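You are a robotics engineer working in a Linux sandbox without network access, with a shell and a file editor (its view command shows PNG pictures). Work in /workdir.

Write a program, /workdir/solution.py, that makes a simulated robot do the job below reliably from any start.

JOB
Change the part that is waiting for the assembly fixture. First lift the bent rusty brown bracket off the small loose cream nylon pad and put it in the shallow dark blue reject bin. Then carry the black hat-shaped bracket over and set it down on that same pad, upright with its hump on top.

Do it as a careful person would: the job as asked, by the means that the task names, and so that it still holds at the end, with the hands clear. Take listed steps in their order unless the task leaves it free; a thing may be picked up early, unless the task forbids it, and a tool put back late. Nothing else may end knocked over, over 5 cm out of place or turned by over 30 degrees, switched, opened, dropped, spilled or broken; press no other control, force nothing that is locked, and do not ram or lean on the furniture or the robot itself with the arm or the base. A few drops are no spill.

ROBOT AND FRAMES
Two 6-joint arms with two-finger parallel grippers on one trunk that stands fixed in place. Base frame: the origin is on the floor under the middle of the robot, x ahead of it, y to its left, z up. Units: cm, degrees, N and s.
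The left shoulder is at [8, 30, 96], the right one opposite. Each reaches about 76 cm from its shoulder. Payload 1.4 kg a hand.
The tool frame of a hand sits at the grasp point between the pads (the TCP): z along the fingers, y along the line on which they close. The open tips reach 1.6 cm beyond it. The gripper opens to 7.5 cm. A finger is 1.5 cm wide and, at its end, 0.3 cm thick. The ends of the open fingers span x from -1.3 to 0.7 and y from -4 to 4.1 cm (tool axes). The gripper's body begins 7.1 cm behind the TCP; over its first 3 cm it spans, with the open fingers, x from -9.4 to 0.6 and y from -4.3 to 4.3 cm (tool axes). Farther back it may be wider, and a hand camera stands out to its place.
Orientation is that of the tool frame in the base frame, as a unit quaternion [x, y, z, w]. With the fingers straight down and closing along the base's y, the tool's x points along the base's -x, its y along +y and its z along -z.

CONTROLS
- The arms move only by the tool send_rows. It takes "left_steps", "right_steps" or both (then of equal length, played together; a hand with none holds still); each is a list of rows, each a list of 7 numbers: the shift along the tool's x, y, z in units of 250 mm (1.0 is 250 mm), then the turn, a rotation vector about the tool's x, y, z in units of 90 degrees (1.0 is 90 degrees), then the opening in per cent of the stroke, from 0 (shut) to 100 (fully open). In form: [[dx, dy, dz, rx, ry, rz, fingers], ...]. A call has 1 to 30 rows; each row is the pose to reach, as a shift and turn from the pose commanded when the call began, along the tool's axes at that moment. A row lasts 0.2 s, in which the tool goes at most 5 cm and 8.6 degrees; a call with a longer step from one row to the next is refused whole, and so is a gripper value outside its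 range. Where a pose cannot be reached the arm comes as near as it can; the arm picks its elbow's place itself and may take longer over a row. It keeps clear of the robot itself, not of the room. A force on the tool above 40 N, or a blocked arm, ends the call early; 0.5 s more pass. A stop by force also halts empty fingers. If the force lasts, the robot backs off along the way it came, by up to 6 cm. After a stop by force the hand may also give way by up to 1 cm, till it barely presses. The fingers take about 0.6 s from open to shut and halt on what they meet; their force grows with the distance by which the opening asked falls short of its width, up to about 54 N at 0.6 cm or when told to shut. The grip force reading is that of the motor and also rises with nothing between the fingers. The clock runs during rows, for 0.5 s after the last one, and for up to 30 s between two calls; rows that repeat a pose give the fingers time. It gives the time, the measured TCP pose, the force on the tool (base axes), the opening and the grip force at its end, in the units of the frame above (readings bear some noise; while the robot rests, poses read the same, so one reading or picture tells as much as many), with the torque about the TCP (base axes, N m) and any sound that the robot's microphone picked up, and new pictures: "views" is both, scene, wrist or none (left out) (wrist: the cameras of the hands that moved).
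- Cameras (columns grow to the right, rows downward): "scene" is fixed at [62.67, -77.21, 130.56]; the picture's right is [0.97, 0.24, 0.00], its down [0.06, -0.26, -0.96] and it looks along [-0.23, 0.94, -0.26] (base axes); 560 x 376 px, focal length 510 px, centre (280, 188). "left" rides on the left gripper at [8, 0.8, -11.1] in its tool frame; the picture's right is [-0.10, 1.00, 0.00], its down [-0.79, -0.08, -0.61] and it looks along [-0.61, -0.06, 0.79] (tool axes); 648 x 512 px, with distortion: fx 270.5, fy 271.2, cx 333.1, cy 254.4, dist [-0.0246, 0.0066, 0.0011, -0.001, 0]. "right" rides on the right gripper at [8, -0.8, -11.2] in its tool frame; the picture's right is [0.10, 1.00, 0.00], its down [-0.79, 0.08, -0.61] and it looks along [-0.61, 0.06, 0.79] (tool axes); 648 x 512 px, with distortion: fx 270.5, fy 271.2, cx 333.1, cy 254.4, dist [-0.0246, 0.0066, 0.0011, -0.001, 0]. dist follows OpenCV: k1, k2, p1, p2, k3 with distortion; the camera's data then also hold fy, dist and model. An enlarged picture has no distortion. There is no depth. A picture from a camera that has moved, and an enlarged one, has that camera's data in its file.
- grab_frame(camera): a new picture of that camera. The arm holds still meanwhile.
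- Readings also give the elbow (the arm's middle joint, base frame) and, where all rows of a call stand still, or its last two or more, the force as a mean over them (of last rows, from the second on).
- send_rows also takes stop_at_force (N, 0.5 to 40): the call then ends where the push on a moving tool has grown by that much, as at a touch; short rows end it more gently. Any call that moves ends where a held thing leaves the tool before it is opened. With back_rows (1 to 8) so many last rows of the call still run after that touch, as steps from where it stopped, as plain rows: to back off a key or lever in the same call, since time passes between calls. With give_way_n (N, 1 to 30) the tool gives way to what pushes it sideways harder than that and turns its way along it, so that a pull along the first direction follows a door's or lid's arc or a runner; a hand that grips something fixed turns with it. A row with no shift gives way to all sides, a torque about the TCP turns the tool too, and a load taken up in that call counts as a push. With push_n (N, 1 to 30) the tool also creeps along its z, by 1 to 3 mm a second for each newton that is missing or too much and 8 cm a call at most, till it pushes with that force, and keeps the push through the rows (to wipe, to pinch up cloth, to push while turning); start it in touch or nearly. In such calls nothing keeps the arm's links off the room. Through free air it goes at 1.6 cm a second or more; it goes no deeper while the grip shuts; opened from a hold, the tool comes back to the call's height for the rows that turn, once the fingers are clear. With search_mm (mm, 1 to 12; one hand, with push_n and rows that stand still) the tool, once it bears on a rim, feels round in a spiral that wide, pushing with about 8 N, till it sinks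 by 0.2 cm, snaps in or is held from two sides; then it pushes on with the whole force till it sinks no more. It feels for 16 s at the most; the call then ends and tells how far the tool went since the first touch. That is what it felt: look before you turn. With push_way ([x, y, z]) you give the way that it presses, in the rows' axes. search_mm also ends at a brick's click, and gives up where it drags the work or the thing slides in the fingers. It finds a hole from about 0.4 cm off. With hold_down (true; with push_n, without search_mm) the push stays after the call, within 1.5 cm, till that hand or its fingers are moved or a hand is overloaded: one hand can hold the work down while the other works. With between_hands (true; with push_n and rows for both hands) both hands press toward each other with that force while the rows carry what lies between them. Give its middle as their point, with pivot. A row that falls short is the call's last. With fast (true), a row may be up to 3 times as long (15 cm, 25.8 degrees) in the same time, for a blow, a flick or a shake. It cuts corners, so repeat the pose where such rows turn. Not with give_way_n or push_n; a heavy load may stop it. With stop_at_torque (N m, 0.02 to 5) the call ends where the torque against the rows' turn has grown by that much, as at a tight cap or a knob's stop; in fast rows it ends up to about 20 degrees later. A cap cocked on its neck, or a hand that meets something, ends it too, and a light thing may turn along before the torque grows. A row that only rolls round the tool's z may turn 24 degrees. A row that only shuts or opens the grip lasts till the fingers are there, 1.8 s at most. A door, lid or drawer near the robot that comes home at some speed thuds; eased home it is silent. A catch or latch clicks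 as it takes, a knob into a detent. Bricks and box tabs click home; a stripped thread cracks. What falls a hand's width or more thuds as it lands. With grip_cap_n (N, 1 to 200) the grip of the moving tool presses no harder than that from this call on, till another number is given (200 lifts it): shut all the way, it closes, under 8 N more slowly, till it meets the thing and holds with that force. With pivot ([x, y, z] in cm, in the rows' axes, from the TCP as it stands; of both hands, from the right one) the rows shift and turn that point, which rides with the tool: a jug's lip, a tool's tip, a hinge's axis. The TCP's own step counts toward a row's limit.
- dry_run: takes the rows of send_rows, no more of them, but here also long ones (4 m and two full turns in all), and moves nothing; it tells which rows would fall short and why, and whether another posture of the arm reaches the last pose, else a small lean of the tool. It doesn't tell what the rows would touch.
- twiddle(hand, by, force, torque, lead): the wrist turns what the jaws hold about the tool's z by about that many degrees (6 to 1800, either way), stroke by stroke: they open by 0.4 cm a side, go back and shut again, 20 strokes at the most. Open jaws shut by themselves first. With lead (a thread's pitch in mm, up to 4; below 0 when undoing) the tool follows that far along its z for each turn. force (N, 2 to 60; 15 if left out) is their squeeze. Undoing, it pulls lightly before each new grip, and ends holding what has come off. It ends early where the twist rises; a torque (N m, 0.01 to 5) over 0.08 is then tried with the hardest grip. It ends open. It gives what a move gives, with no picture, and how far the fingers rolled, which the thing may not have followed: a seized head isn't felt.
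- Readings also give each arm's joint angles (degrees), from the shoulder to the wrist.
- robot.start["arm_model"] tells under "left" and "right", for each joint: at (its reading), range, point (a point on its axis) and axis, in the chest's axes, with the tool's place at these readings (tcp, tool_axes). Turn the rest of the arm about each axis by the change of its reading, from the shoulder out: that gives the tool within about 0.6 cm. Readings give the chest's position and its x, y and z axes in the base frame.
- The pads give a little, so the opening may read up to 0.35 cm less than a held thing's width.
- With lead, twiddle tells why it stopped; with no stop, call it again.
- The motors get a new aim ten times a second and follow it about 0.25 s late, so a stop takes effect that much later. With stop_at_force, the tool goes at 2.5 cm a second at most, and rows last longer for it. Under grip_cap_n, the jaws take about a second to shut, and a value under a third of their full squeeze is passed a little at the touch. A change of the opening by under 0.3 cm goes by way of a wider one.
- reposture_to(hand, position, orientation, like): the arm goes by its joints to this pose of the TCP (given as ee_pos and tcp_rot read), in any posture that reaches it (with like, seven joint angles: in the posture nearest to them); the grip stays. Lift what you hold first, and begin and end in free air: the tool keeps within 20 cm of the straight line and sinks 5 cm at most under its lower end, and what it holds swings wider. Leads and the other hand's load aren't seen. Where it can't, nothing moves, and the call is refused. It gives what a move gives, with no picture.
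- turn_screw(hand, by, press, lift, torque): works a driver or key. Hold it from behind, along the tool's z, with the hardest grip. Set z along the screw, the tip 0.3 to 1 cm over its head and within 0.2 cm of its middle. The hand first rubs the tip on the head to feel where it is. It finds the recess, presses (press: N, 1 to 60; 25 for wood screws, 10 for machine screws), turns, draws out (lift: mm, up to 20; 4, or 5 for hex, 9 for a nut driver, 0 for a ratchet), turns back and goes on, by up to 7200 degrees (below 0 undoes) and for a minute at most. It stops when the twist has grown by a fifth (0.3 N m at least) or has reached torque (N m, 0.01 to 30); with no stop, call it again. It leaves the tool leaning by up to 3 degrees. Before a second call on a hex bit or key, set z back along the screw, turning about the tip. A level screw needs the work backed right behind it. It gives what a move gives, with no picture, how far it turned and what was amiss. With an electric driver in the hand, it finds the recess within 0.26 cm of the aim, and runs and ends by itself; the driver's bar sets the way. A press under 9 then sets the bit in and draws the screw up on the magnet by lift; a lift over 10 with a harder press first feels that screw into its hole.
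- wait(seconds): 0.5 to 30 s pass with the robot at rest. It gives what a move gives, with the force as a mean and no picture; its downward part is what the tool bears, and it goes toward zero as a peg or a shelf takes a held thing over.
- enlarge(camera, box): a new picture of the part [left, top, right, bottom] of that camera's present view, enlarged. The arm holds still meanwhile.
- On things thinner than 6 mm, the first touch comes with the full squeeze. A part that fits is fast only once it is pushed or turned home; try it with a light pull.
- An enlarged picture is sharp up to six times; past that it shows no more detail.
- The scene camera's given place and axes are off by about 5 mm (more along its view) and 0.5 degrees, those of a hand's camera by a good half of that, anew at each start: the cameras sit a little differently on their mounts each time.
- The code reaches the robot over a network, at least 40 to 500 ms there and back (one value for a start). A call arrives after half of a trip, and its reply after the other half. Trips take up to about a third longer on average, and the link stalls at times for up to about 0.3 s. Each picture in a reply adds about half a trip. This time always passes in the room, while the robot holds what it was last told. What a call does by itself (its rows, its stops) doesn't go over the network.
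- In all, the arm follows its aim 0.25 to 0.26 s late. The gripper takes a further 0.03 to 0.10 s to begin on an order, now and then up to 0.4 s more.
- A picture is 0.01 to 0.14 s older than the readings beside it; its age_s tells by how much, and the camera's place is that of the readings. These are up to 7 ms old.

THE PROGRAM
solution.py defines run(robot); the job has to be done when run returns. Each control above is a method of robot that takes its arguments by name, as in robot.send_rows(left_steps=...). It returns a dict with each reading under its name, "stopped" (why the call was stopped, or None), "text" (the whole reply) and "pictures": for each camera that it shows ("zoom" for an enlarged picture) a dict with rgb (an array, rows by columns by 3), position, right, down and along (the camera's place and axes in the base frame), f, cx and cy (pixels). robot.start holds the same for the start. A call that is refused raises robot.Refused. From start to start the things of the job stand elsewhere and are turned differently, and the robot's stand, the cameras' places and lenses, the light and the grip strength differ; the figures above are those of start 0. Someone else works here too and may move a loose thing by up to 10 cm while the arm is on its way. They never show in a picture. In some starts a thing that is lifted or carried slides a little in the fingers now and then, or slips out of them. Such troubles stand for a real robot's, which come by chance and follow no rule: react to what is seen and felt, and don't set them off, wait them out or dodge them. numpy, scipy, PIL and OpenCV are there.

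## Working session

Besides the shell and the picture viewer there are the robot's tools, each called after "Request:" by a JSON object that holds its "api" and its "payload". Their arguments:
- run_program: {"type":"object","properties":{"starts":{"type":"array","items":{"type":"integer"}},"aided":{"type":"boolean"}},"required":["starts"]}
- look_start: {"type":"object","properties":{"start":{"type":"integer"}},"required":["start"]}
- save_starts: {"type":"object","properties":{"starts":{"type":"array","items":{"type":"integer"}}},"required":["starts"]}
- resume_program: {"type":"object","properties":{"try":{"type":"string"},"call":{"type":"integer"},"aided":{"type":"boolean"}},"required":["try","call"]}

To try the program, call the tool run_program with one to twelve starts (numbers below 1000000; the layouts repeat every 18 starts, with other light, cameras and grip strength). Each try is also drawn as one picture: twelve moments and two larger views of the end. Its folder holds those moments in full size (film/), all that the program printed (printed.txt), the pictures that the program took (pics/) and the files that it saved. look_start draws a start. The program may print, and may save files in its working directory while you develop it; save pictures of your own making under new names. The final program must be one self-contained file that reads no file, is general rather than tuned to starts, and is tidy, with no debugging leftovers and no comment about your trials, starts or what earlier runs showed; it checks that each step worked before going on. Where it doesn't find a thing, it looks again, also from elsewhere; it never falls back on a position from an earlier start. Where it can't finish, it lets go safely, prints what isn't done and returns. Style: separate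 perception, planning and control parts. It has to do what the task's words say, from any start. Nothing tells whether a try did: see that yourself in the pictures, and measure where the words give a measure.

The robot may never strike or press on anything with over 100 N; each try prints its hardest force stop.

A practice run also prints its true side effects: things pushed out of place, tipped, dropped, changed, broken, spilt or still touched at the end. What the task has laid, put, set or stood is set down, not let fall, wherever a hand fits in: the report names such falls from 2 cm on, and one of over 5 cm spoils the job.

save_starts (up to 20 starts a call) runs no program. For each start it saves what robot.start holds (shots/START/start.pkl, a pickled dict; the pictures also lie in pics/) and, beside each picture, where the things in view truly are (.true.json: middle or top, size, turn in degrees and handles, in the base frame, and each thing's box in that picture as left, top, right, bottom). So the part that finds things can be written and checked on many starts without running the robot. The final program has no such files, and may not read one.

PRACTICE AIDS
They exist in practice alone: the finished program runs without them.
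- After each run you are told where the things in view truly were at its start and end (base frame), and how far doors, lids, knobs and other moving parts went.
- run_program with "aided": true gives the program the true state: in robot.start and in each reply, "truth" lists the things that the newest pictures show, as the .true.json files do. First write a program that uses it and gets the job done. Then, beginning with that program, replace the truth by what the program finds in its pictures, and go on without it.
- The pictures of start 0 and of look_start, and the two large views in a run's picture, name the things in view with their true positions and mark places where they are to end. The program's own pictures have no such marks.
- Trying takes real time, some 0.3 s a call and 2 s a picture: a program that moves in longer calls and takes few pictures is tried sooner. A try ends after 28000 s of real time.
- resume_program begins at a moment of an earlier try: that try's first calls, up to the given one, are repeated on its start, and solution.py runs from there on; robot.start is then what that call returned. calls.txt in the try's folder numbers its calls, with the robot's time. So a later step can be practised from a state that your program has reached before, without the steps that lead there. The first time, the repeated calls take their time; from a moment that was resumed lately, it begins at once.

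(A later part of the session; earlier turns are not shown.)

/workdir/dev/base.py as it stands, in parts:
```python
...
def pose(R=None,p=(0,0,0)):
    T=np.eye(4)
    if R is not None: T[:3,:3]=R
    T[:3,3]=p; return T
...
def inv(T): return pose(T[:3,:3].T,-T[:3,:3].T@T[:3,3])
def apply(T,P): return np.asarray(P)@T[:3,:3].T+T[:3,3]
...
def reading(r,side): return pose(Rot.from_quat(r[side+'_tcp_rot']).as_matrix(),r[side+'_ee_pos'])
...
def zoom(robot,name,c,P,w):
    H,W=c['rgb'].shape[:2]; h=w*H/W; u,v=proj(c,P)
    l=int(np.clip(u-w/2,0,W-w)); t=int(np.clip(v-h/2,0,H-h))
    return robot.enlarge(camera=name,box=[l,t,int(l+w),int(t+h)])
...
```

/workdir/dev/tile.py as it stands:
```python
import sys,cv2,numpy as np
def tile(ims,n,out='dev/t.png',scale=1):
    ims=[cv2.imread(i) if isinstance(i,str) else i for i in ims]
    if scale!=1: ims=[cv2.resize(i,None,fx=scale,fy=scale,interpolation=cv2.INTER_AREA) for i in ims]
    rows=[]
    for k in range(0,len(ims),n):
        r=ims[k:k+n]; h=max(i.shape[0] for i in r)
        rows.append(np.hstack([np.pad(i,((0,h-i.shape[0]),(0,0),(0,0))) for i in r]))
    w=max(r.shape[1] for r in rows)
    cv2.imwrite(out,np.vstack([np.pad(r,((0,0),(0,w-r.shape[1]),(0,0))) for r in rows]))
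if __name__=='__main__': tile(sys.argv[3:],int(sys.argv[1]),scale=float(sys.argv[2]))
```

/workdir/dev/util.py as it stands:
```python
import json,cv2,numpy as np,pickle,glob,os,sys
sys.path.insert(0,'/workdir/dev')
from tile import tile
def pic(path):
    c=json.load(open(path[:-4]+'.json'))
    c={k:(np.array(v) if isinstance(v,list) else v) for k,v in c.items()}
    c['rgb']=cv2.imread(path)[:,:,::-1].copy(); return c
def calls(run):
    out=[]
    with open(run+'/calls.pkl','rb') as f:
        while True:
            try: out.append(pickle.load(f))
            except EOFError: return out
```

View /workdir/dev/t.png

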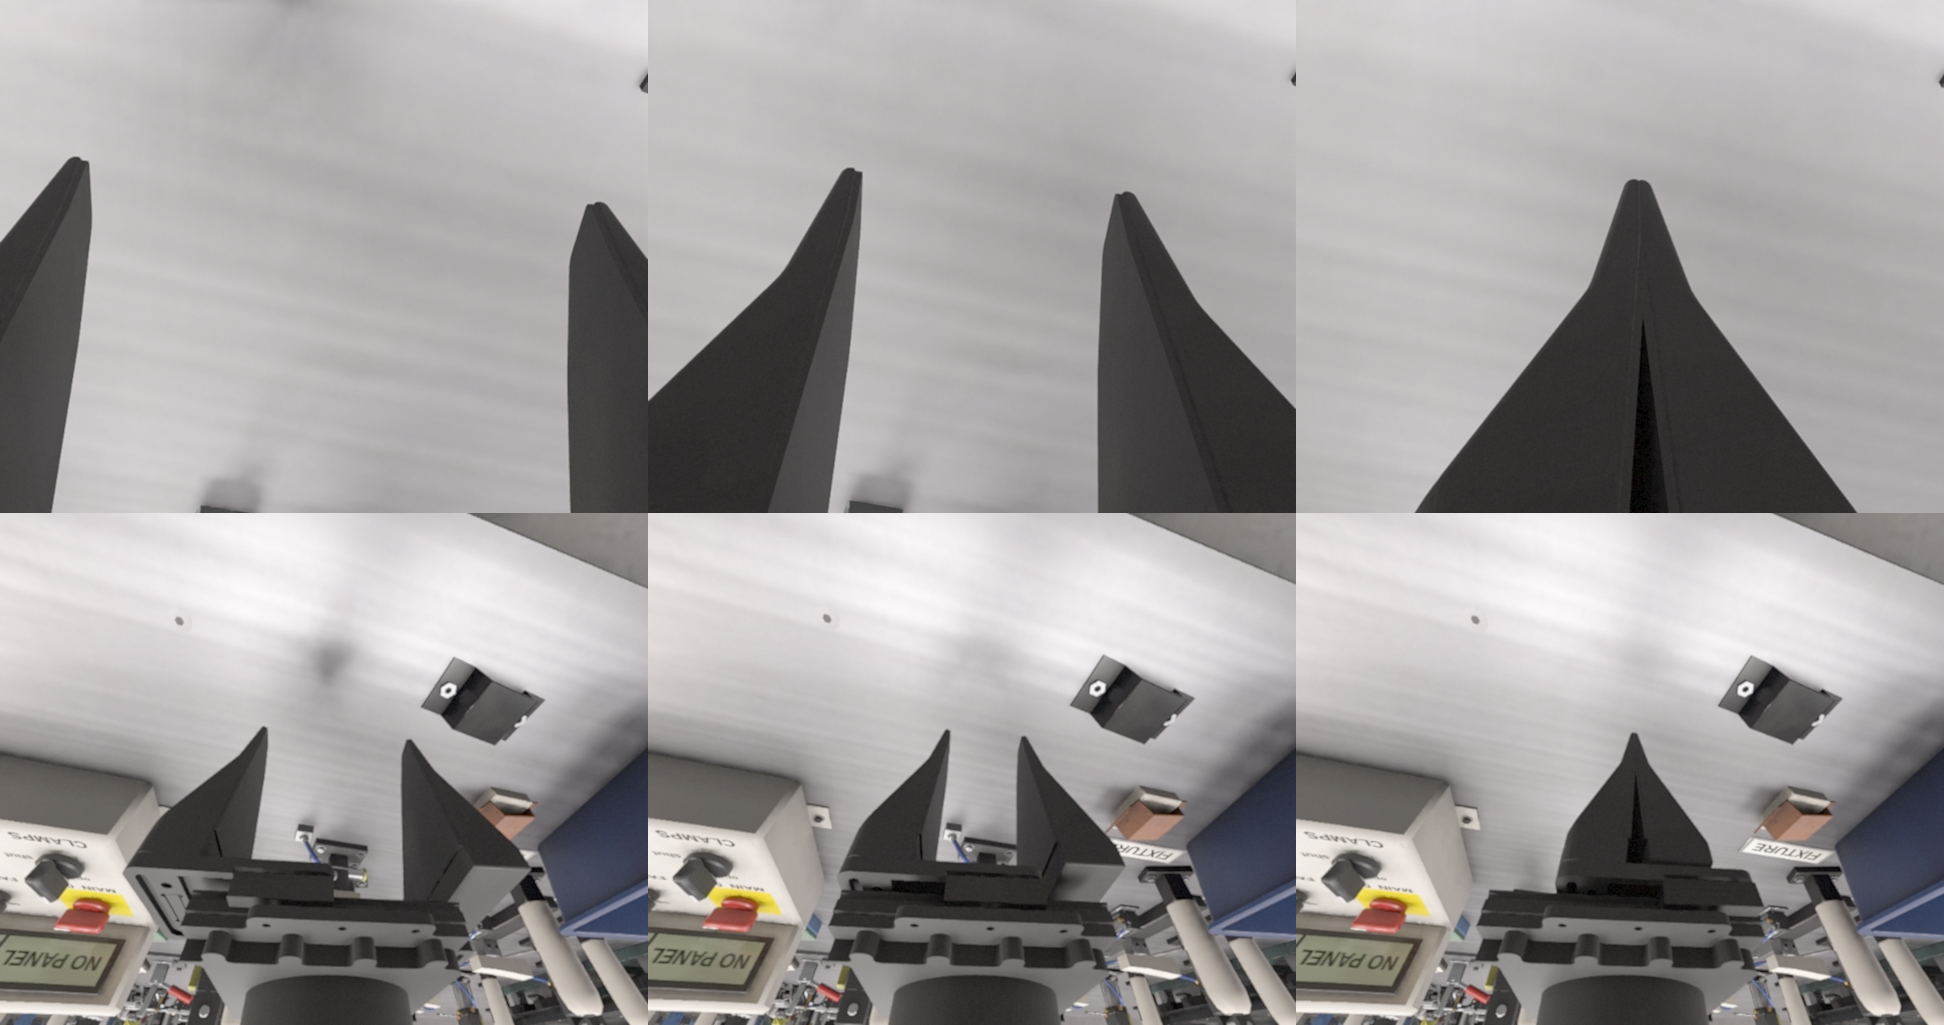

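```bash
cd /workdir && python3 - <<E
import sys; sys.path.insert(0,'dev')
from util import *
from base import *
from scipy.optimize import least_squares
R='runs/006_start5/pics/'
cs=calls('runs/006_start5')
for n,kw,r in cs:
    if 'right' in r['pictures']:
        c=r['pictures']['right']; C=pose(np.c_[c['right'],c['down'],c['along']],c['position']); M=inv(reading(r,'right'))@C; print(M[:3,3].round(2),r['right_finger_gap'])
print([k for n,kw,r in cs if n=='enlarge' for k in r][:6])
M[:3,3]=[8,-.8,-11.1]
def pr(c,P):
    q=apply(inv(M),P)
    K=np.array([[c['f'],0,c['cx']],[0,c.get('fy',c['f']),c['cy']],[0,0,1]])
    return cv2.projectPoints(q.reshape(1,3),np.zeros(3),np.zeros(3),K,c.get('dist',np.zeros(5)))[0].ravel()
Z=[pic(R+p) for p in ['015_zoom.png','018_zoom.png','020_zoom.png']];F=[pic(R+p) for p in ['014_right.png','016_right.png','019_right.png']]
print({k:v for k,v in Z[0].items() if k!='rgb'})
gaps=[7.5,3.8,0]
def tri(name,cams,obs,y0=0):
    f=lambda p:np.concatenate([pr(cams[k],[p[0],s*(gaps[k]/2+p[1]),p[2]])-[u-648*k,v-y0] for k,s,u,v in obs])
    r=least_squares(f,[0,0,0]); print(name,r.x.round(2),np.abs(r.fun).max().round(1))
tri('tip inner',Z,[(0,-1,88,161),(0,1,588,205),(1,-1,862,172),(1,1,1115,194),(2,1,1638,182)])
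tri('tip inner L',Z,[(0,-1,88,161),(1,-1,862,172),(2,1,1638,182)])
tri('tip top',Z,[(0,-1,76,157),(0,1,599,202),(1,-1,850,168),(1,1,1127,192),(2,-1,1633,180),(2,1,1643,181)])
tri('tip outer',Z,[(0,-1,69,161),(0,1,606,207),(1,-1,843,173),(1,1,1135,197),(2,-1,1626,185),(2,1,1650,186)])
tri('knee',Z,[(1,-1,783,273),(1,1,1198,304),(2,-1,1589,287),(2,1,1692,293)])
tri('tip far',Z,[(0,-1,92,215),(0,1,570,262),(1,1,1103,253)])
tri('base outer R',F,[(0,1,528,867),(1,1,1122,862),(2,1,1711,857)],512)
tri('base outer R2',F,[(0,1,500,826),(1,1,1099,821),(2,1,1691,815)],512)
tri('base outer L',F,[(0,-1,127,868),(1,-1,838,870),(2,-1,1556,872)],512)
tri('base outer L2',F,[(0,-1,160,820),(1,-1,862,823),(2,-1,1571,828)],512)
tri('base outer L far',F,[(0,-1,172,938),(1,-1,871,938)][:1]+[(0,-1,172,938)],512)
tri('base inner R',F,[(0,1,472,864),(1,1,1066,861)],512)
E
```

```text
[  8.03  -0.81 -10.98] 7.5
[  8.02  -0.87 -10.98] 7.5
[  8.01  -0.85 -11.  ] 3.8
[  8.03  -0.84 -11.02] 0.0
['stopped', 'text', '3.73 times; it has an f, cx and cy of its own', 'truth', 'pictures', 'stopped']
{'position': array([ 35.01, -29.86, 110.41]), 'right': array([-0.1443,  0.9896, -0.0027]), 'down': array([0.7682, 0.1137, 0.63  ]), 'along': array([ 0.6237,  0.0889, -0.7766]), 'f': 968.5, 'cx': 323.9, 'cy': 305.1, 'age_s': 0.019}
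tip inner [ 0.86 -0.04  1.07] 16.0
tip inner L [-0.26  0.13  3.  ] 12.0
tip top [1.15 0.01 0.66] 15.1
tip outer [1.12 0.1  0.59] 16.0
knee [ 1.48  0.52 -2.33] 12.3
tip far [ 0.25 -0.21  0.49] 13.8
base outer R [ 0.92  2.44 -6.26] 2.1
base outer R2 [ 1.33  1.96 -4.97] 2.2
base outer L [ 0.57  2.24 -6.82] 2.1
base outer L2 [ 0.71  2.07 -5.22] 2.1
base outer L far [-5.08  2.53 -6.65] 0.0
base inner R [ 0.48  0.82 -6.04] 0.1
```

```bash
cd /workdir && cat > dev/p1_geometry.py <<'E'
"""Swap the part on the nylon pad: rusty bracket into the reject bin, hat bracket onto the pad.

The file has five parts: geometry and models, perception, planning, control and the job.
Lengths are in cm and angles in degrees; a pose is a 4 x 4 matrix, in the base frame unless named otherwise.
"""
from collections import namedtuple
from itertools import product

import cv2
import numpy as np
from scipy.spatial import ConvexHull
from scipy.spatial.transform import Rotation

# ======================================================================================
# Geometry and models
# ======================================================================================

TABLE_Z = 90.0
STROKE = 7.5
BRACKET_WIDTH, BRACKET_HEIGHT, SHEET = 4.4, 2.2, 0.2
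PAD_LENGTH, PAD_WIDTH, PAD_HEIGHT = 6.0, 4.6, 1.4
BIN_HEIGHT, BIN_FLOOR = 10.0, 0.3
SIDES = ("left", "right")


def unit(v):
    return v / np.maximum(np.linalg.norm(v, axis=-1, keepdims=True), 1e-9)


def pose(rotation, position):
    result = np.eye(4)
    result[:3, :3], result[:3, 3] = rotation, position
    return result


def shift(x=0.0, y=0.0, z=0.0):
    return pose(np.eye(3), (x, y, z))


def turn(axis, angle):
    return pose(Rotation.from_euler(axis, angle, degrees=True).as_matrix(), 0)


def inverse(frame):
    return np.linalg.inv(frame)


def apply(frame, points):
    """Points (n x 3) moved by one pose or by each of a stack of poses."""
    return np.asarray(points) @ np.swapaxes(frame[..., :3, :3], -1, -2) + frame[..., None, :3, 3]


def offset(start, end):
    """The shift and the rotation vector, in base axes, that lead from one pose to another."""
    spin = Rotation.from_matrix(end[:3, :3] @ start[:3, :3].T).as_rotvec(degrees=True)
    return np.concatenate([end[:3, 3] - start[:3, 3], spin])


def displaced(start, by):
    spin = Rotation.from_rotvec(by[3:], degrees=True).as_matrix()
    return pose(spin @ start[:3, :3], start[:3, 3] + by[:3])


def separation(a, b):
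    """Distance and angle between two poses."""
    between = offset(a, b)
    return np.linalg.norm(between[:3]), np.linalg.norm(between[3:])


def tilt(frame):
    return np.degrees(np.arccos(np.clip(frame[..., 2, 2], -1, 1)))


class Shape:
    """A rigid body made of convex solids, with points sampled along its sharp edges."""

    def __init__(self, solids, edges=(), spacing=0.3):
        self.solids = [np.asarray(solid, float) for solid in solids]
        self.corners = np.concatenate(self.solids)
        faces = [np.unique(ConvexHull(solid).equations.round(5), axis=0) for solid in self.solids]
        most = max(len(planes) for planes in faces)
        self.planes = np.array([np.resize(planes, (most, 4)) for planes in faces])
        self.radius = np.linalg.norm(self.corners, axis=1).max()
        points, tangents = [], []
        for a, b in np.asarray(edges, float):
            count = max(2, round(np.linalg.norm(b - a) / spacing))
            points += [a + (b - a) * (k + 0.5) / count for k in range(count)]
            tangents += [unit(b - a)] * count
        self.points, self.tangents = np.array(points), np.array(tangents)

    def plane_heights(self, points):
        flat = self.planes.reshape(-1, 4)
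        return (points @ flat[:, :3].T + flat[:, 3]).reshape(points.shape[:-1] + self.planes.shape[:2])

    def distance(self, points):
        """A lower bound on the distance of each point from the body; negative inside it."""
        return self.plane_heights(points).max(-1).min(-1)

    def blocks(self, eye, points):
        """Whether the line from the eye to each point passes through the body."""
        first, last = self.plane_heights(eye) + 0.015, self.plane_heights(points) + 0.015
        drop = np.where(first == last, 1e-9, first - last)
        enter = np.where(drop > 0, first / drop, 0).max(-1)
        leave = np.where(drop < 0, first / drop, 1).min(-1)
        return (np.maximum(enter, 0) < np.minimum(leave, 1)).any(-1)


def loop(corners):
    return list(zip(corners, np.roll(corners, 1, axis=0)))


def box(xs, ys, zs):
    return list(product(xs, ys, zs))


def bracket_shape(bend, foot=2.5, crown=2.0, nut=(3.5, 0.62, 0.35), length=2.0, lift=0.0):
    """Sheet folded to a hat: x along it, y across, z to the hump. The +x flange is bent up by `bend`."""
    level, half, angle = (BRACKET_HEIGHT - SHEET) / 2, BRACKET_WIDTH / 2, np.radians(bend)
    middle = np.array([(-4.5, -level), (-foot, -level), (-crown, level), (crown, level), (foot, -level),
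                       (foot + length * np.cos(angle), length * np.sin(angle) - level)])
    normals = unit(np.diff(middle, axis=0)) @ [[0, 1], [-1, 0]]
    before, after = normals[[0, 0, 1, 2, 3, 4]], normals[[0, 1, 2, 3, 4, 4]]
    mitre = (before + after) / (1 + (before * after).sum(1, keepdims=True)) * SHEET / 2
    profile = np.concatenate([middle + mitre, (middle - mitre)[::-1]])
    front, back = (np.insert(profile, 1, y, axis=1) for y in (half, -half))
    solids = [[end[i] for end in (front, back) for i in (k, k + 1, 10 - k, 11 - k)] for k in range(5)]
    edges = loop(front) + loop(back) + list(zip(front, back))
    for x in [-nut[0]] if bend else [-nut[0], nut[0]]:
        base = np.array([(x + nut[1] * np.cos(a), nut[1] * np.sin(a), SHEET / 2 - level)
                         for a in np.radians(range(0, 360, 60))])
        top = base + (0, 0, nut[2])
        solids.append([*base, *top])
        edges += loop(top)
    return Shape(solids, edges)


def pad_shape(bevel=0.12):
    """A block with its long side along x and its top and upright edges bevelled."""
    def ring(x, y, z, cut):
        quarter = np.array([(x, y - cut, z), (x - cut, y, z)])
        return np.concatenate([quarter, quarter[::-1] * (-1, 1, 1), quarter * (-1, -1, 1), quarter[::-1] * (1, -1, 1)])
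    x, y, z = PAD_LENGTH / 2, PAD_WIDTH / 2, PAD_HEIGHT / 2
    foot, shoulder, top = ring(x, y, -z, bevel), ring(x, y, z - bevel, bevel), ring(x - bevel, y - bevel, z, 0)[::2]
    edges = loop(foot)[::2] + loop(shoulder)[::2] + loop(top) + list(zip(foot, shoulder))
    return Shape([[*foot, *shoulder, *top]], edges)


def bin_shape(rim=(10.5, 16.5), mouth=(9.6, 15.6), foot=(8.6, 14.6), lip=0.4, wall=0.3, rounding=2.0):
    """A tapered tub with a lip round its rim; its long side lies along y."""
    def ring(half, z, grow=0.0):
        return np.array([(sx * (half[0] + grow), sy * (half[1] + grow), z)
                         for sx, sy in ((1, 1), (-1, 1), (-1, -1), (1, -1))])
    z = BIN_HEIGHT / 2
    walls = [ring(mouth, z), ring(mouth, z, wall), ring(foot, -z), ring(foot, -z, -wall)]
    brim = [ring(mouth, z), ring(mouth, z - lip), ring(rim, z), ring(rim, z - lip)]
    solids = [[r[i] for r in rings for i in (k - 1, k)] for rings in (walls, brim) for k in range(4)]
    solids.append([*ring(foot, -z), *ring(foot, BIN_FLOOR - z)])
    sides = loop(brim[0]) + loop(brim[2]) + loop(brim[3]) + loop(walls[2])
    return Shape(solids, [(a + rounding * unit(b - a), b - rounding * unit(b - a)) for a, b in sides], spacing=1.2)


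def mirrored(points, gap):
    """Points of one finger, with y counted outward from its pad, placed on both fingers."""
    return [(np.asarray(points, float) + (0, gap / 2, 0)) * (1, sign, 1) for sign in (1, -1)]


FINGER_OUTLINE = [(0.45, 0.0, 1.6), (0.45, 0.25, 1.6), (1.1, 0.62, -1.8), (0.7, 2.1, -4.7)]


def finger_shape(gap):
    """Both fingers in the tool frame; the edges are their outline as the hand camera sees it."""
    tip = box((-0.6, 0.45), (0, 0.25), [1.6])
    knee = box((-1.9, 1.0), (0, 0.6), [-1.8])
    root = box((-4.5, 0.6), (0, 2.05), [-4.7, -7.1])
    edges = list(zip(FINGER_OUTLINE, FINGER_OUTLINE[1:]))
    return Shape(mirrored(tip + knee, gap) + mirrored(knee + root, gap), np.concatenate(mirrored(edges, gap)), 0.12)
E
cat > dev/p2_fit.py <<'E'


# ======================================================================================
# Perception
# ======================================================================================

Sighting = namedtuple("Sighting", "pose support seen")


class View:
    """An undistorted picture together with its camera."""

    def __init__(self, picture, frame=None):
        self.focal = np.array([picture["f"], picture.get("fy", picture["f"])], float)
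        self.centre = np.array([picture["cx"], picture["cy"]], float) - 0.5
        rgb = np.ascontiguousarray(picture["rgb"], np.float32)
        if "dist" in picture:
            lens = np.diag([*self.focal, 1.0])
            lens[:2, 2] = self.centre
            rgb = cv2.undistort(rgb, lens, np.asarray(picture["dist"], float))
        self.rgb = cv2.GaussianBlur(rgb, (0, 0), 0.9)
        self.size = np.array(rgb.shape[1::-1])
        self.frame = camera_frame(picture) if frame is None else frame

    @property
    def eye(self):
        return self.frame[:3, 3]

    def project(self, points):
        local = (np.asarray(points) - self.eye) @ self.frame[:3, :3]
        return local[..., :2] / np.maximum(local[..., 2:], 0.5) * self.focal + self.centre

    def ray(self, pixel):
        """Direction through a pixel, scaled to a depth of one."""
        return self.frame[:3, :3] @ np.append((np.asarray(pixel) - self.centre) / self.focal, 1)

    def depth(self, point):
        return max((point - self.eye) @ self.frame[:3, 2], 0.5)

    def scale(self, point):
        """Pixels per cm at a point."""
        return self.focal[0] / self.depth(point)

    def shows(self, pixels, border=2):
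        return ((pixels >= border) & (pixels < self.size - 1 - border)).all(-1)

    def colours(self, pixels):
        return cv2.remap(self.rgb, pixels.astype(np.float32), None, cv2.INTER_LINEAR,
                         borderMode=cv2.BORDER_REPLICATE)


def camera_frame(picture):
    axes = np.column_stack([picture["right"], picture["down"], picture["along"]])
    return pose(Rotation.from_matrix(axes).as_matrix(), picture["position"])


def visible_edges(view, shape, frame, blockers=()):
    """The edge points that a view shows: places, pixels, picture normals and which lie on the outline.

    On the outline the normal points into the body.
    """
    eye = apply(inverse(frame), [view.eye])[0]
    keep = ~shape.blocks(eye, shape.points)
    points = apply(frame, shape.points)
    keep &= view.shows(view.project(points))
    for other, place in blockers:
        local = apply(inverse(place), np.vstack([view.eye, points]))
        keep &= ~other.blocks(local[0], local[1:])
    local, tangents, points = shape.points[keep], shape.tangents[keep], points[keep]
    aside = unit(np.cross(tangents, local - eye))
    ahead, behind = (shape.blocks(eye, eye + 4 * (local + step * aside - eye)) for step in (0.06, -0.03))
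    back, fore = (shape.blocks(eye, eye + 4 * (local + step * aside - eye)) for step in (-0.06, 0.03))
    aside[back & ~fore] *= -1
    pixels = view.project(points)
    along = unit(view.project(points + 0.05 * tangents @ frame[:3, :3].T) - pixels)
    inward = view.project(points + 0.05 * aside @ frame[:3, :3].T) - pixels
    normals = unit(inward - along * (inward * along).sum(1, keepdims=True))
    return points, pixels, normals, (ahead & ~behind) | (back & ~fore)


def edge_candidates(view, pixels, normals, outline, reach, cue):
    """Along each normal: where the picture has edges (pixels from the point) and how marked they are (0 to 1)."""
    steps = np.arange(-reach - 2, reach + 3.0)
    lines = pixels[:, None] + normals[:, None] * steps[:, None]
    along = (normals[:, ::-1] * (1, -1))[:, None]
    colour = np.mean([view.colours(lines + k * along) for k in (-3, -1.5, 0, 1.5, 3)], axis=0)
    change = (colour[:, 2:] - colour[:, :-2]) / 2
    size = np.linalg.norm(change, axis=-1)
    before, here, after = size[:, :-2], size[:, 1:-1], size[:, 2:]
    peak = (here > before) & (here >= after)
    places = steps[2:-2] + peak * (after - before) / np.maximum(2 * (2 * here - before - after), 1e-6)
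    relative = (change / (colour[:, 1:-1] + 25))[:, 1:-1]
    contrast = relative.mean(-1) ** 2 + 16 * relative.var(-1)
    strength = peak * contrast / (contrast + 0.03 ** 2)
    if cue is not None:
        likeness = cue(colour)
        strength[outline[:, None] & (likeness[:, 4:] < likeness[:, :-4])] *= 0.25
    return places, strength


def fit_edges(view, shape, guess, spread, cue=None, blockers=(), slack=0.25):
    """Refine a pose until the model's edges lie on the picture's.

    `spread` is how far each of the six coordinates may stray from the guess and `slack` how far (cm)
    an edge may be from where the guess puts it. The sighting tells which share of the outline
    is in view (seen) and which share of that has an edge under it (support).
    """
    frame, stiffness = guess, np.diag(1 / np.square(np.asarray(spread, float)))
    scale = view.scale(guess[:3, 3])
    finest = max(0.8, 0.025 * scale)
    for blur in np.geomspace(max(slack * scale, 2.0), finest, 7):
        points, pixels, normals, outline = visible_edges(view, shape, frame, blockers)
        if outline.sum() < 8:
            return Sighting(guess, 0.0, 0.0)
        places, strength = edge_candidates(view, pixels, normals, outline, int(3 * blur + 2), cue)
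        slopes = np.stack([((view.project(points + 0.01 * axis) - pixels) * normals).sum(1) / 0.01
                           for axis in np.eye(3)], axis=1)
        slopes = np.hstack([slopes, np.radians(np.cross(points - frame[:3, 3], slopes))])
        strayed, step = offset(guess, frame), np.zeros(6)
        for _ in range(6):
            weights = strength * np.exp(-0.5 * ((places - (slopes @ step)[:, None]) / blur) ** 2)
            total = weights.sum(1)
            targets = (weights * places).sum(1) / np.maximum(total, 1e-9)
            trust = total / (total + 0.3) * np.where(outline, 1.0, 0.5 * finest / blur) / blur ** 2
            step = np.linalg.solve((slopes.T * trust) @ slopes + stiffness,
                                   (slopes.T * trust) @ targets - stiffness @ strayed)
        frame = displaced(frame, step)
    matched = strength * (np.abs(places - (slopes @ step)[:, None]) < 1.8 * finest)
    whole = visible_edges(view, shape, frame)[3].sum()
    return Sighting(frame, matched.max(1)[outline].mean(), outline.sum() / max(whole, 1))
E
cat > dev/draw.py <<'E'
import numpy as np, cv2
def overlay(S,view,items,gamma=.7,blockers=(),im=None):
    if im is None: im=(255*(np.clip(view.rgb[:,:,::-1],0,255)/255.)**gamma).astype(np.uint8).copy()
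    for shape,T in items:
        p,px,n,o=S.visible_edges(view,shape,T,[i for i in items if i[0] is not shape]+list(blockers))
        for q,oo in zip(px,o): cv2.circle(im,tuple(int(round(x*16)) for x in q),14,(0,255,0) if oo else (0,200,255),-1,cv2.LINE_AA,4)
    return im
E
cat dev/p1_geometry.py dev/p2_fit.py > dev/core.py; cat > dev/cal.py <<'E'
from util import *
import core as S
from core import *
from draw import overlay
import time
rust=lambda c:(c[...,0]-c[...,1])/(c[...,0]+c[...,1]+20)
dark=lambda c:-c.mean(-1)
def start(view,T,px):
    T=T.copy(); T[:3,3]=view.eye+view.ray(px)*view.depth(T[:3,3]); return T
A,B,C,D=[View(pic(f'runs/003_start{s}/pics/00{k}_zoom.png')) for s in (13,5) for k in (1,2)]
hat=bracket_shape(0); ru=bracket_shape(22,length=2.2); pad=pad_shape()
sp=[2,2,2,5,5,5]
ims=[]
for v,p,yaw,px in ((B,(52.2,-9.5,91.1),-53,(290,222)),(D,(41.9,-16.5,91.1),-96,(301,208))):
    t=time.time(); r=fit_edges(v,hat,start(v,shift(*p)@turn('z',yaw),px),sp,dark,slack=.4); print(time.time()-t,offset(shift(*p)@turn('z',yaw),r.pose).round(2),r[1:])
    ims.append(overlay(S,v,[(hat,r.pose)]))
for v,p,px in ((A,(63,-7.7,91.9),(283,210)),(C,(53,-7.3,91.9),(302,205))):
    T0=shift(*p)@turn('z',-90)@turn('y',-10.5)
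    r=fit_edges(v,ru,start(v,T0,px),sp,rust,slack=.4)
    P0=shift(p[0],p[1]-.2,90.7)
    q=fit_edges(v,pad,shift(*offset(T0,r.pose)[:3])@P0,sp,None,[(ru,r.pose)])
    r=fit_edges(v,ru,r.pose,sp,rust,[(pad,q.pose)]);print(offset(T0,r.pose).round(2),r[1:]);print(offset(P0,q.pose).round(2),q[1:])
    ims.append(overlay(S,v,[(ru,r.pose),(pad,q.pose)]))
tile(ims,2,scale=1.4)
E
python3 dev/cal.py
```

```text
0.04851937294006348 [ 0.52 -0.11 -0.41 -0.74 -0.32 -0.21] (np.float32(0.77803785), np.float64(1.0))
0.05189800262451172 [ 0.13  0.56 -0.44  0.31  0.23 -0.9 ] (np.float32(0.7696043), np.float64(1.0))
[-1.58  1.09 -1.62 -1.27  0.26  0.76] (np.float32(0.7606632), np.float64(0.8151260504201681))
[-0.56  0.45 -1.03  0.29 -1.19 -0.83] (np.float32(0.7572813), np.float64(0.6947368421052632))
[-0.68  0.67 -1.   -0.16 -0.08 -0.09] (np.float32(0.72991985), np.float64(0.904))
[-0.15  0.47 -0.62 -0.8  -0.28  1.22] (np.float32(0.7888802), np.float64(0.5256410256410257))
```

View /workdir/dev/t.png

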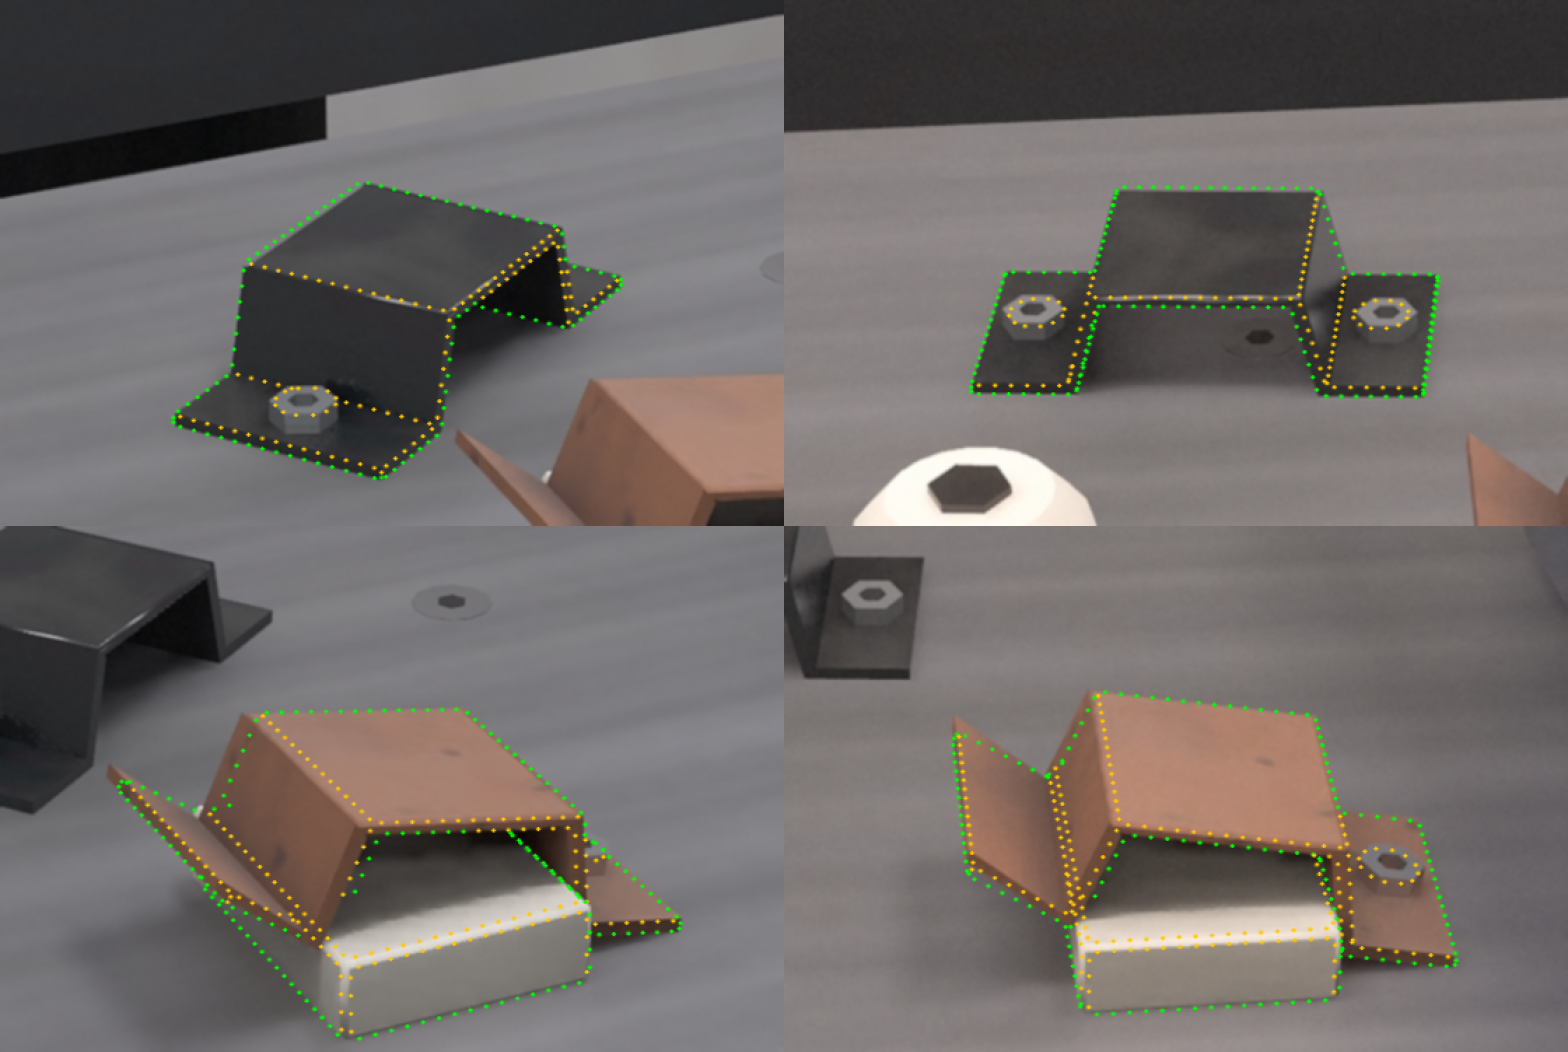

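```bash
cd /workdir && python3 - <<'E'
s=open('dev/p1_geometry.py').read()
a=s.index('def bracket_shape'); b=s.index('def pad_shape')
s=s[:a]+'''def bracket_shape(tips, nuts, foot=2.5, crown=2.0, nut=(3.5, 0.62, 0.35), level=1.0, half=2.2, end=4.5, sheet=0.2, top=1.0):
    """Sheet folded to a hat: x along it, y across, z to the hump.

    `tips` are the two corners of the +x flange and `nuts` the flanges (-1, 1) that carry a weld nut.
    """
    ends = []
    for tip in tips:
        middle = np.array([(-end, -level), (-foot, -level), (-crown, top), (crown, top), (foot, -level), tip[::2]])
        normals = unit(np.diff(middle, axis=0)) @ [[0, 1], [-1, 0]]
        before, after = normals[[0, 0, 1, 2, 3, 4]], normals[[0, 1, 2, 3, 4, 4]]
        mitre = (before + after) / (1 + (before * after).sum(1, keepdims=True)) * sheet / 2
        profile = np.insert(np.concatenate([middle + mitre, (middle - mitre)[::-1]]), 1, np.sign(tip[1]) * half, axis=1)
        profile[5:7, 1] = tip[1]
        ends.append(profile)
    solids = [[end[i] for end in ends for i in (k, k + 1, 10 - k, 11 - k)] for k in range(5)]
    edges = loop(ends[0]) + loop(ends[1]) + list(zip(*ends))
    for side in nuts:
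        base = np.array([(side * nut[0] + nut[1] * np.cos(a), nut[1] * np.sin(a), sheet / 2 - level)
                         for a in np.radians(range(0, 360, 60))])
        face = base + (0, 0, nut[2])
        solids.append([*base, *face])
        edges += loop(face)
    return Shape(solids, edges)


'''+s[b:]
open('dev/p1_geometry.py','w').write(s)
E
cat dev/p1_geometry.py dev/p2_fit.py > dev/core.py; cat > dev/shapefit.py <<'E'
from util import *
import core as S
from core import *
from draw import overlay
from scipy.optimize import least_squares
_i=Shape.__init__
def init(self,solids,edges=(),spacing=.3):
    _i(self,solids,edges,spacing); self.edges=np.asarray(edges,float); self.ix=[];self.fr=[]
    for j,(a,b) in enumerate(self.edges):
        n=max(2,round(np.linalg.norm(b-a)/spacing)); self.ix+=[j]*n; self.fr+=[(k+.5)/n for k in range(n)]
    self.ix=np.array(self.ix);self.fr=np.array(self.fr)
Shape.__init__=init
def bundle(make,th,views,poses,cue,blockers=None,gates=(.25,.15,.1,.06,.04),sp=(2,2,2,5,5,5),prior=1):
    th=np.array(th,float); th0=th.copy(); blockers=blockers or [()]*len(views)
    for gate in gates:
        sh=make(th); obs=[]
        for i,v in enumerate(views):
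            poses[i]=fit_edges(v,sh,poses[i],sp,cue,blockers[i],slack=gate).pose
            p,px,n,o=visible_edges(v,sh,poses[i],blockers[i]); sc=v.scale(poses[i][:3,3])
            loc=apply(inverse(poses[i]),p); k=np.argmin(np.linalg.norm(loc[:,None]-sh.points[None],axis=2),1)
            pl,st=edge_candidates(v,px,n,o,int(gate*sc*2+2),cue); w=st*np.exp(-.5*(pl/(gate*sc))**2)
            j=w.argmax(1); t=pl[np.arange(len(j)),j]; w=st[np.arange(len(j)),j]*np.where(o,1,.4)
            obs.append((sh.ix[k],sh.fr[k],px+n*t[:,None],n,w))
        cache={}
        def f(x):
            key=x[:len(th)].tobytes()
            if key not in cache: cache[key]=make(x[:len(th)]).edges
            e=cache[key]; out=[(x[:len(th)]-th0)*prior]
            for i,(ix,fr,tg,n,w) in enumerate(obs):
                d=x[len(th)+6*i:][:6]
                P=e[ix,0]+(e[ix,1]-e[ix,0])*fr[:,None]
                out+= [((views[i].project(apply(displaced(poses[i],d),P))-tg)*n).sum(1)*w,d*.1]
            return np.concatenate(out)
        r=least_squares(f,np.r_[th,np.zeros(6*len(views))],loss='soft_l1',f_scale=.7,max_nfev=15)
        th=r.x[:len(th)]
        for i in range(len(views)): poses[i]=displaced(poses[i],r.x[len(th)+6*i:][:6])
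    print(th.round(3),np.abs(r.fun).mean().round(3))
    return make(th)
rust=lambda c:(c[...,0]-c[...,1])/(c[...,0]+c[...,1]+20)
dark=lambda c:-c.mean(-1)
def start(view,T,px):
    T=T.copy(); T[:3,3]=view.eye+view.ray(px)*view.depth(T[:3,3]); return T
def snap(view,shape,T,like):
    m=np.zeros(view.rgb.shape[:2],np.uint8)
    for s in shape.solids: cv2.fillConvexPoly(m,cv2.convexHull(view.project(apply(T,s)).astype(np.int32)),1)
    ring=cv2.dilate(m,np.ones((21,21),np.uint8))-m
    k=(m/m.sum()-ring/ring.sum()).astype(np.float32)
    r=cv2.matchTemplate(np.pad(like.astype(np.float32),70,mode='edge'),k,cv2.TM_CCORR); y,x=np.unravel_index(r.argmax(),r.shape)
    return start(view,T,view.project(T[:3,3])+[x-70,y-70])
def zooms(run):
    fs=sorted(glob.glob(run+'/pics/*zoom.png')); out=[]
    for n,kw,r in calls(run):
        if 't' in r: last=r
        if n=='enlarge': out.append((kw['camera'],View(pic(fs[len(out)])),r['truth'],last))
    return out
E
cat > dev/cal2.py <<'E'
from shapefit import *
from base import reading
Z={k:zooms(f'runs/{k}') for k in ('004_start5','004_start16','005_start6','005_start16')}
def tr(t,key): return [x for x in t if key in x['name']][0]
def fing(z): return [(finger_shape(z[3]['right_finger_gap']-.4),reading(z[3],'right')@shift(0,0,.3)),(finger_shape(z[3]['right_finger_gap']+.4),reading(z[3],'right')@shift(0,0,.3))] if z[0]=='right' else []
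A,B=[View(pic(f'runs/003_start13/pics/00{k}_zoom.png')) for k in (1,2)]
t13=json.load(open('shots/13/pics/000_scene.true.json'))['things']
zs=[Z['004_start5'][1],Z['004_start16'][1],Z['005_start6'][1],('scene',B,t13,None),Z['005_start6'][9],Z['005_start6'][10],Z['005_start6'][13]]
mk=lambda t:bracket_shape([(4.5,t[5],-1),(4.5,-t[5],-1)],(-1,1),t[0],t[1],t[2:5],half=t[5],sheet=t[6],top=t[7])
th=[2.5,2,3.5,.62,.35,2.2,.2,1]
T0=[shift(*tr(z[2],'hat')['centre'])@turn('z',tr(z[2],'hat')['yaw']) for z in zs]
P=[snap(z[1],mk(th),T,z[1].rgb.mean(2)<55) for z,T in zip(zs,T0)]
sh=bundle(mk,th,[z[1] for z in zs],P,dark,[fing(z) for z in zs])
for a,b in zip(T0,P): print(offset(a,b).round(2))
ims=[overlay(S,z[1],[(sh,p)]) for z,p in zip(zs,P)][-2:]
zs=[Z['004_start5'][0],Z['004_start16'][0],Z['005_start6'][0],('scene',A,t13,None),Z['004_start5'][3],Z['004_start16'][3],Z['005_start6'][2],Z['005_start6'][6]]
mk=lambda t:bracket_shape([t[0:3],t[3:6]],(-1,),t[6],t[7],half=t[8],top=t[9])
th=[4.5,2.2,-.1,4.5,-2.2,0,2.5,2,2.2,1]
T0=[shift(*tr(z[2],'rusty')['centre'])@turn('z',tr(z[2],'rusty')['yaw'])@turn('y',-10.6) for z in zs]
P=[snap(z[1],mk(th),T,rust(z[1].rgb)>.1) for z,T in zip(zs,T0)]
Q0=[shift(*tr(z[2],'pad')['centre']) for z in zs]
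sh=bundle(mk,th,[z[1] for z in zs],P,rust,[fing(z)+[(pad_shape(),p@inverse(t)@q)] for z,p,t,q in zip(zs,P,T0,Q0)],gates=(.4,.25,.15,.1,.06,.04))
for a,b in zip(T0,P): print(offset(a,b).round(2))
Q=[p@inverse(t)@q for p,t,q in zip(P,T0,Q0)]
pd=bundle(lambda t:pad_shape(t[0]),[.12],[z[1] for z in zs],Q,None,[[(sh,p)] for p in P],gates=(.15,.1,.06,.04))
for a,b in zip(Q0,Q): print(offset(a,b).round(2))
ims+=[overlay(S,z[1],[(sh,p),(pd,q)]) for z,p,q in zip(zs,P,Q)]
tile([ims[i] for i in (2,3,5,6,9,0)],3)
E
time python3 dev/cal2.py
```

```text
[2.529 2.057 3.607 0.631 0.388 2.176 0.26  0.931] 0.268
[-0.11  0.58 -0.59  0.08 -0.3  -0.92]
[ 0.07 -0.13  0.05  0.25 -0.47  0.08]
[-0.29  0.3  -0.31 -0.06 -0.33 -0.2 ]
[ 0.36 -0.02 -0.5  -0.62 -0.58 -0.29]
[ 0.55  0.26  0.43  1.37 -1.68 -3.35]
[ 0.32  0.21  0.41  1.01 -1.85 -3.34]
[ 0.4   0.24  0.4   0.42  0.06 -3.8 ]
[ 4.493  2.185  0.072  4.502 -2.15   0.1    2.487  2.053  2.165  0.937] 0.463
[ 0.28  0.5  -0.32 -0.23  0.22  0.24]
[ 0.11 -0.36  0.39  0.42 -0.57 -0.05]
[ 0.3   0.76  0.01 -0.43 -0.27 -0.39]
[ 0.85 -0.29 -0.12 -0.85 -0.25  0.9 ]
[-0.34  0.32 -0.46  2.34  0.48 -5.88]
[-0.3  -0.26 -0.66 -1.53  1.13  3.51]
[ 0.25  0.86  0.69  1.97 -2.39 -3.74]
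[ 0.07  0.68  0.68  1.63 -1.08 -4.62]
[0.001] 0.408
[-0.04  0.52 -0.33  0.3   5.2  -0.7 ]
[-0.37  1.2  -0.84 -1.16  0.43  0.88]
[-2.82 -2.28 -2.22 -0.8   0.68  0.19]
[-2.91  1.51 -2.47 -1.21  1.5   1.5 ]
[-0.29  0.39 -0.37  4.13 -4.12 -4.28]
[-0.23 -0.28 -0.56 -0.48 -3.05  4.34]
[ 0.38  0.78  0.52  0.34 -2.33 -5.53]
[ 0.36  0.83  0.46  2.42 -2.07 -3.14]
real	0m12.023s
user	0m16.857s
sys	0m0.551s
```

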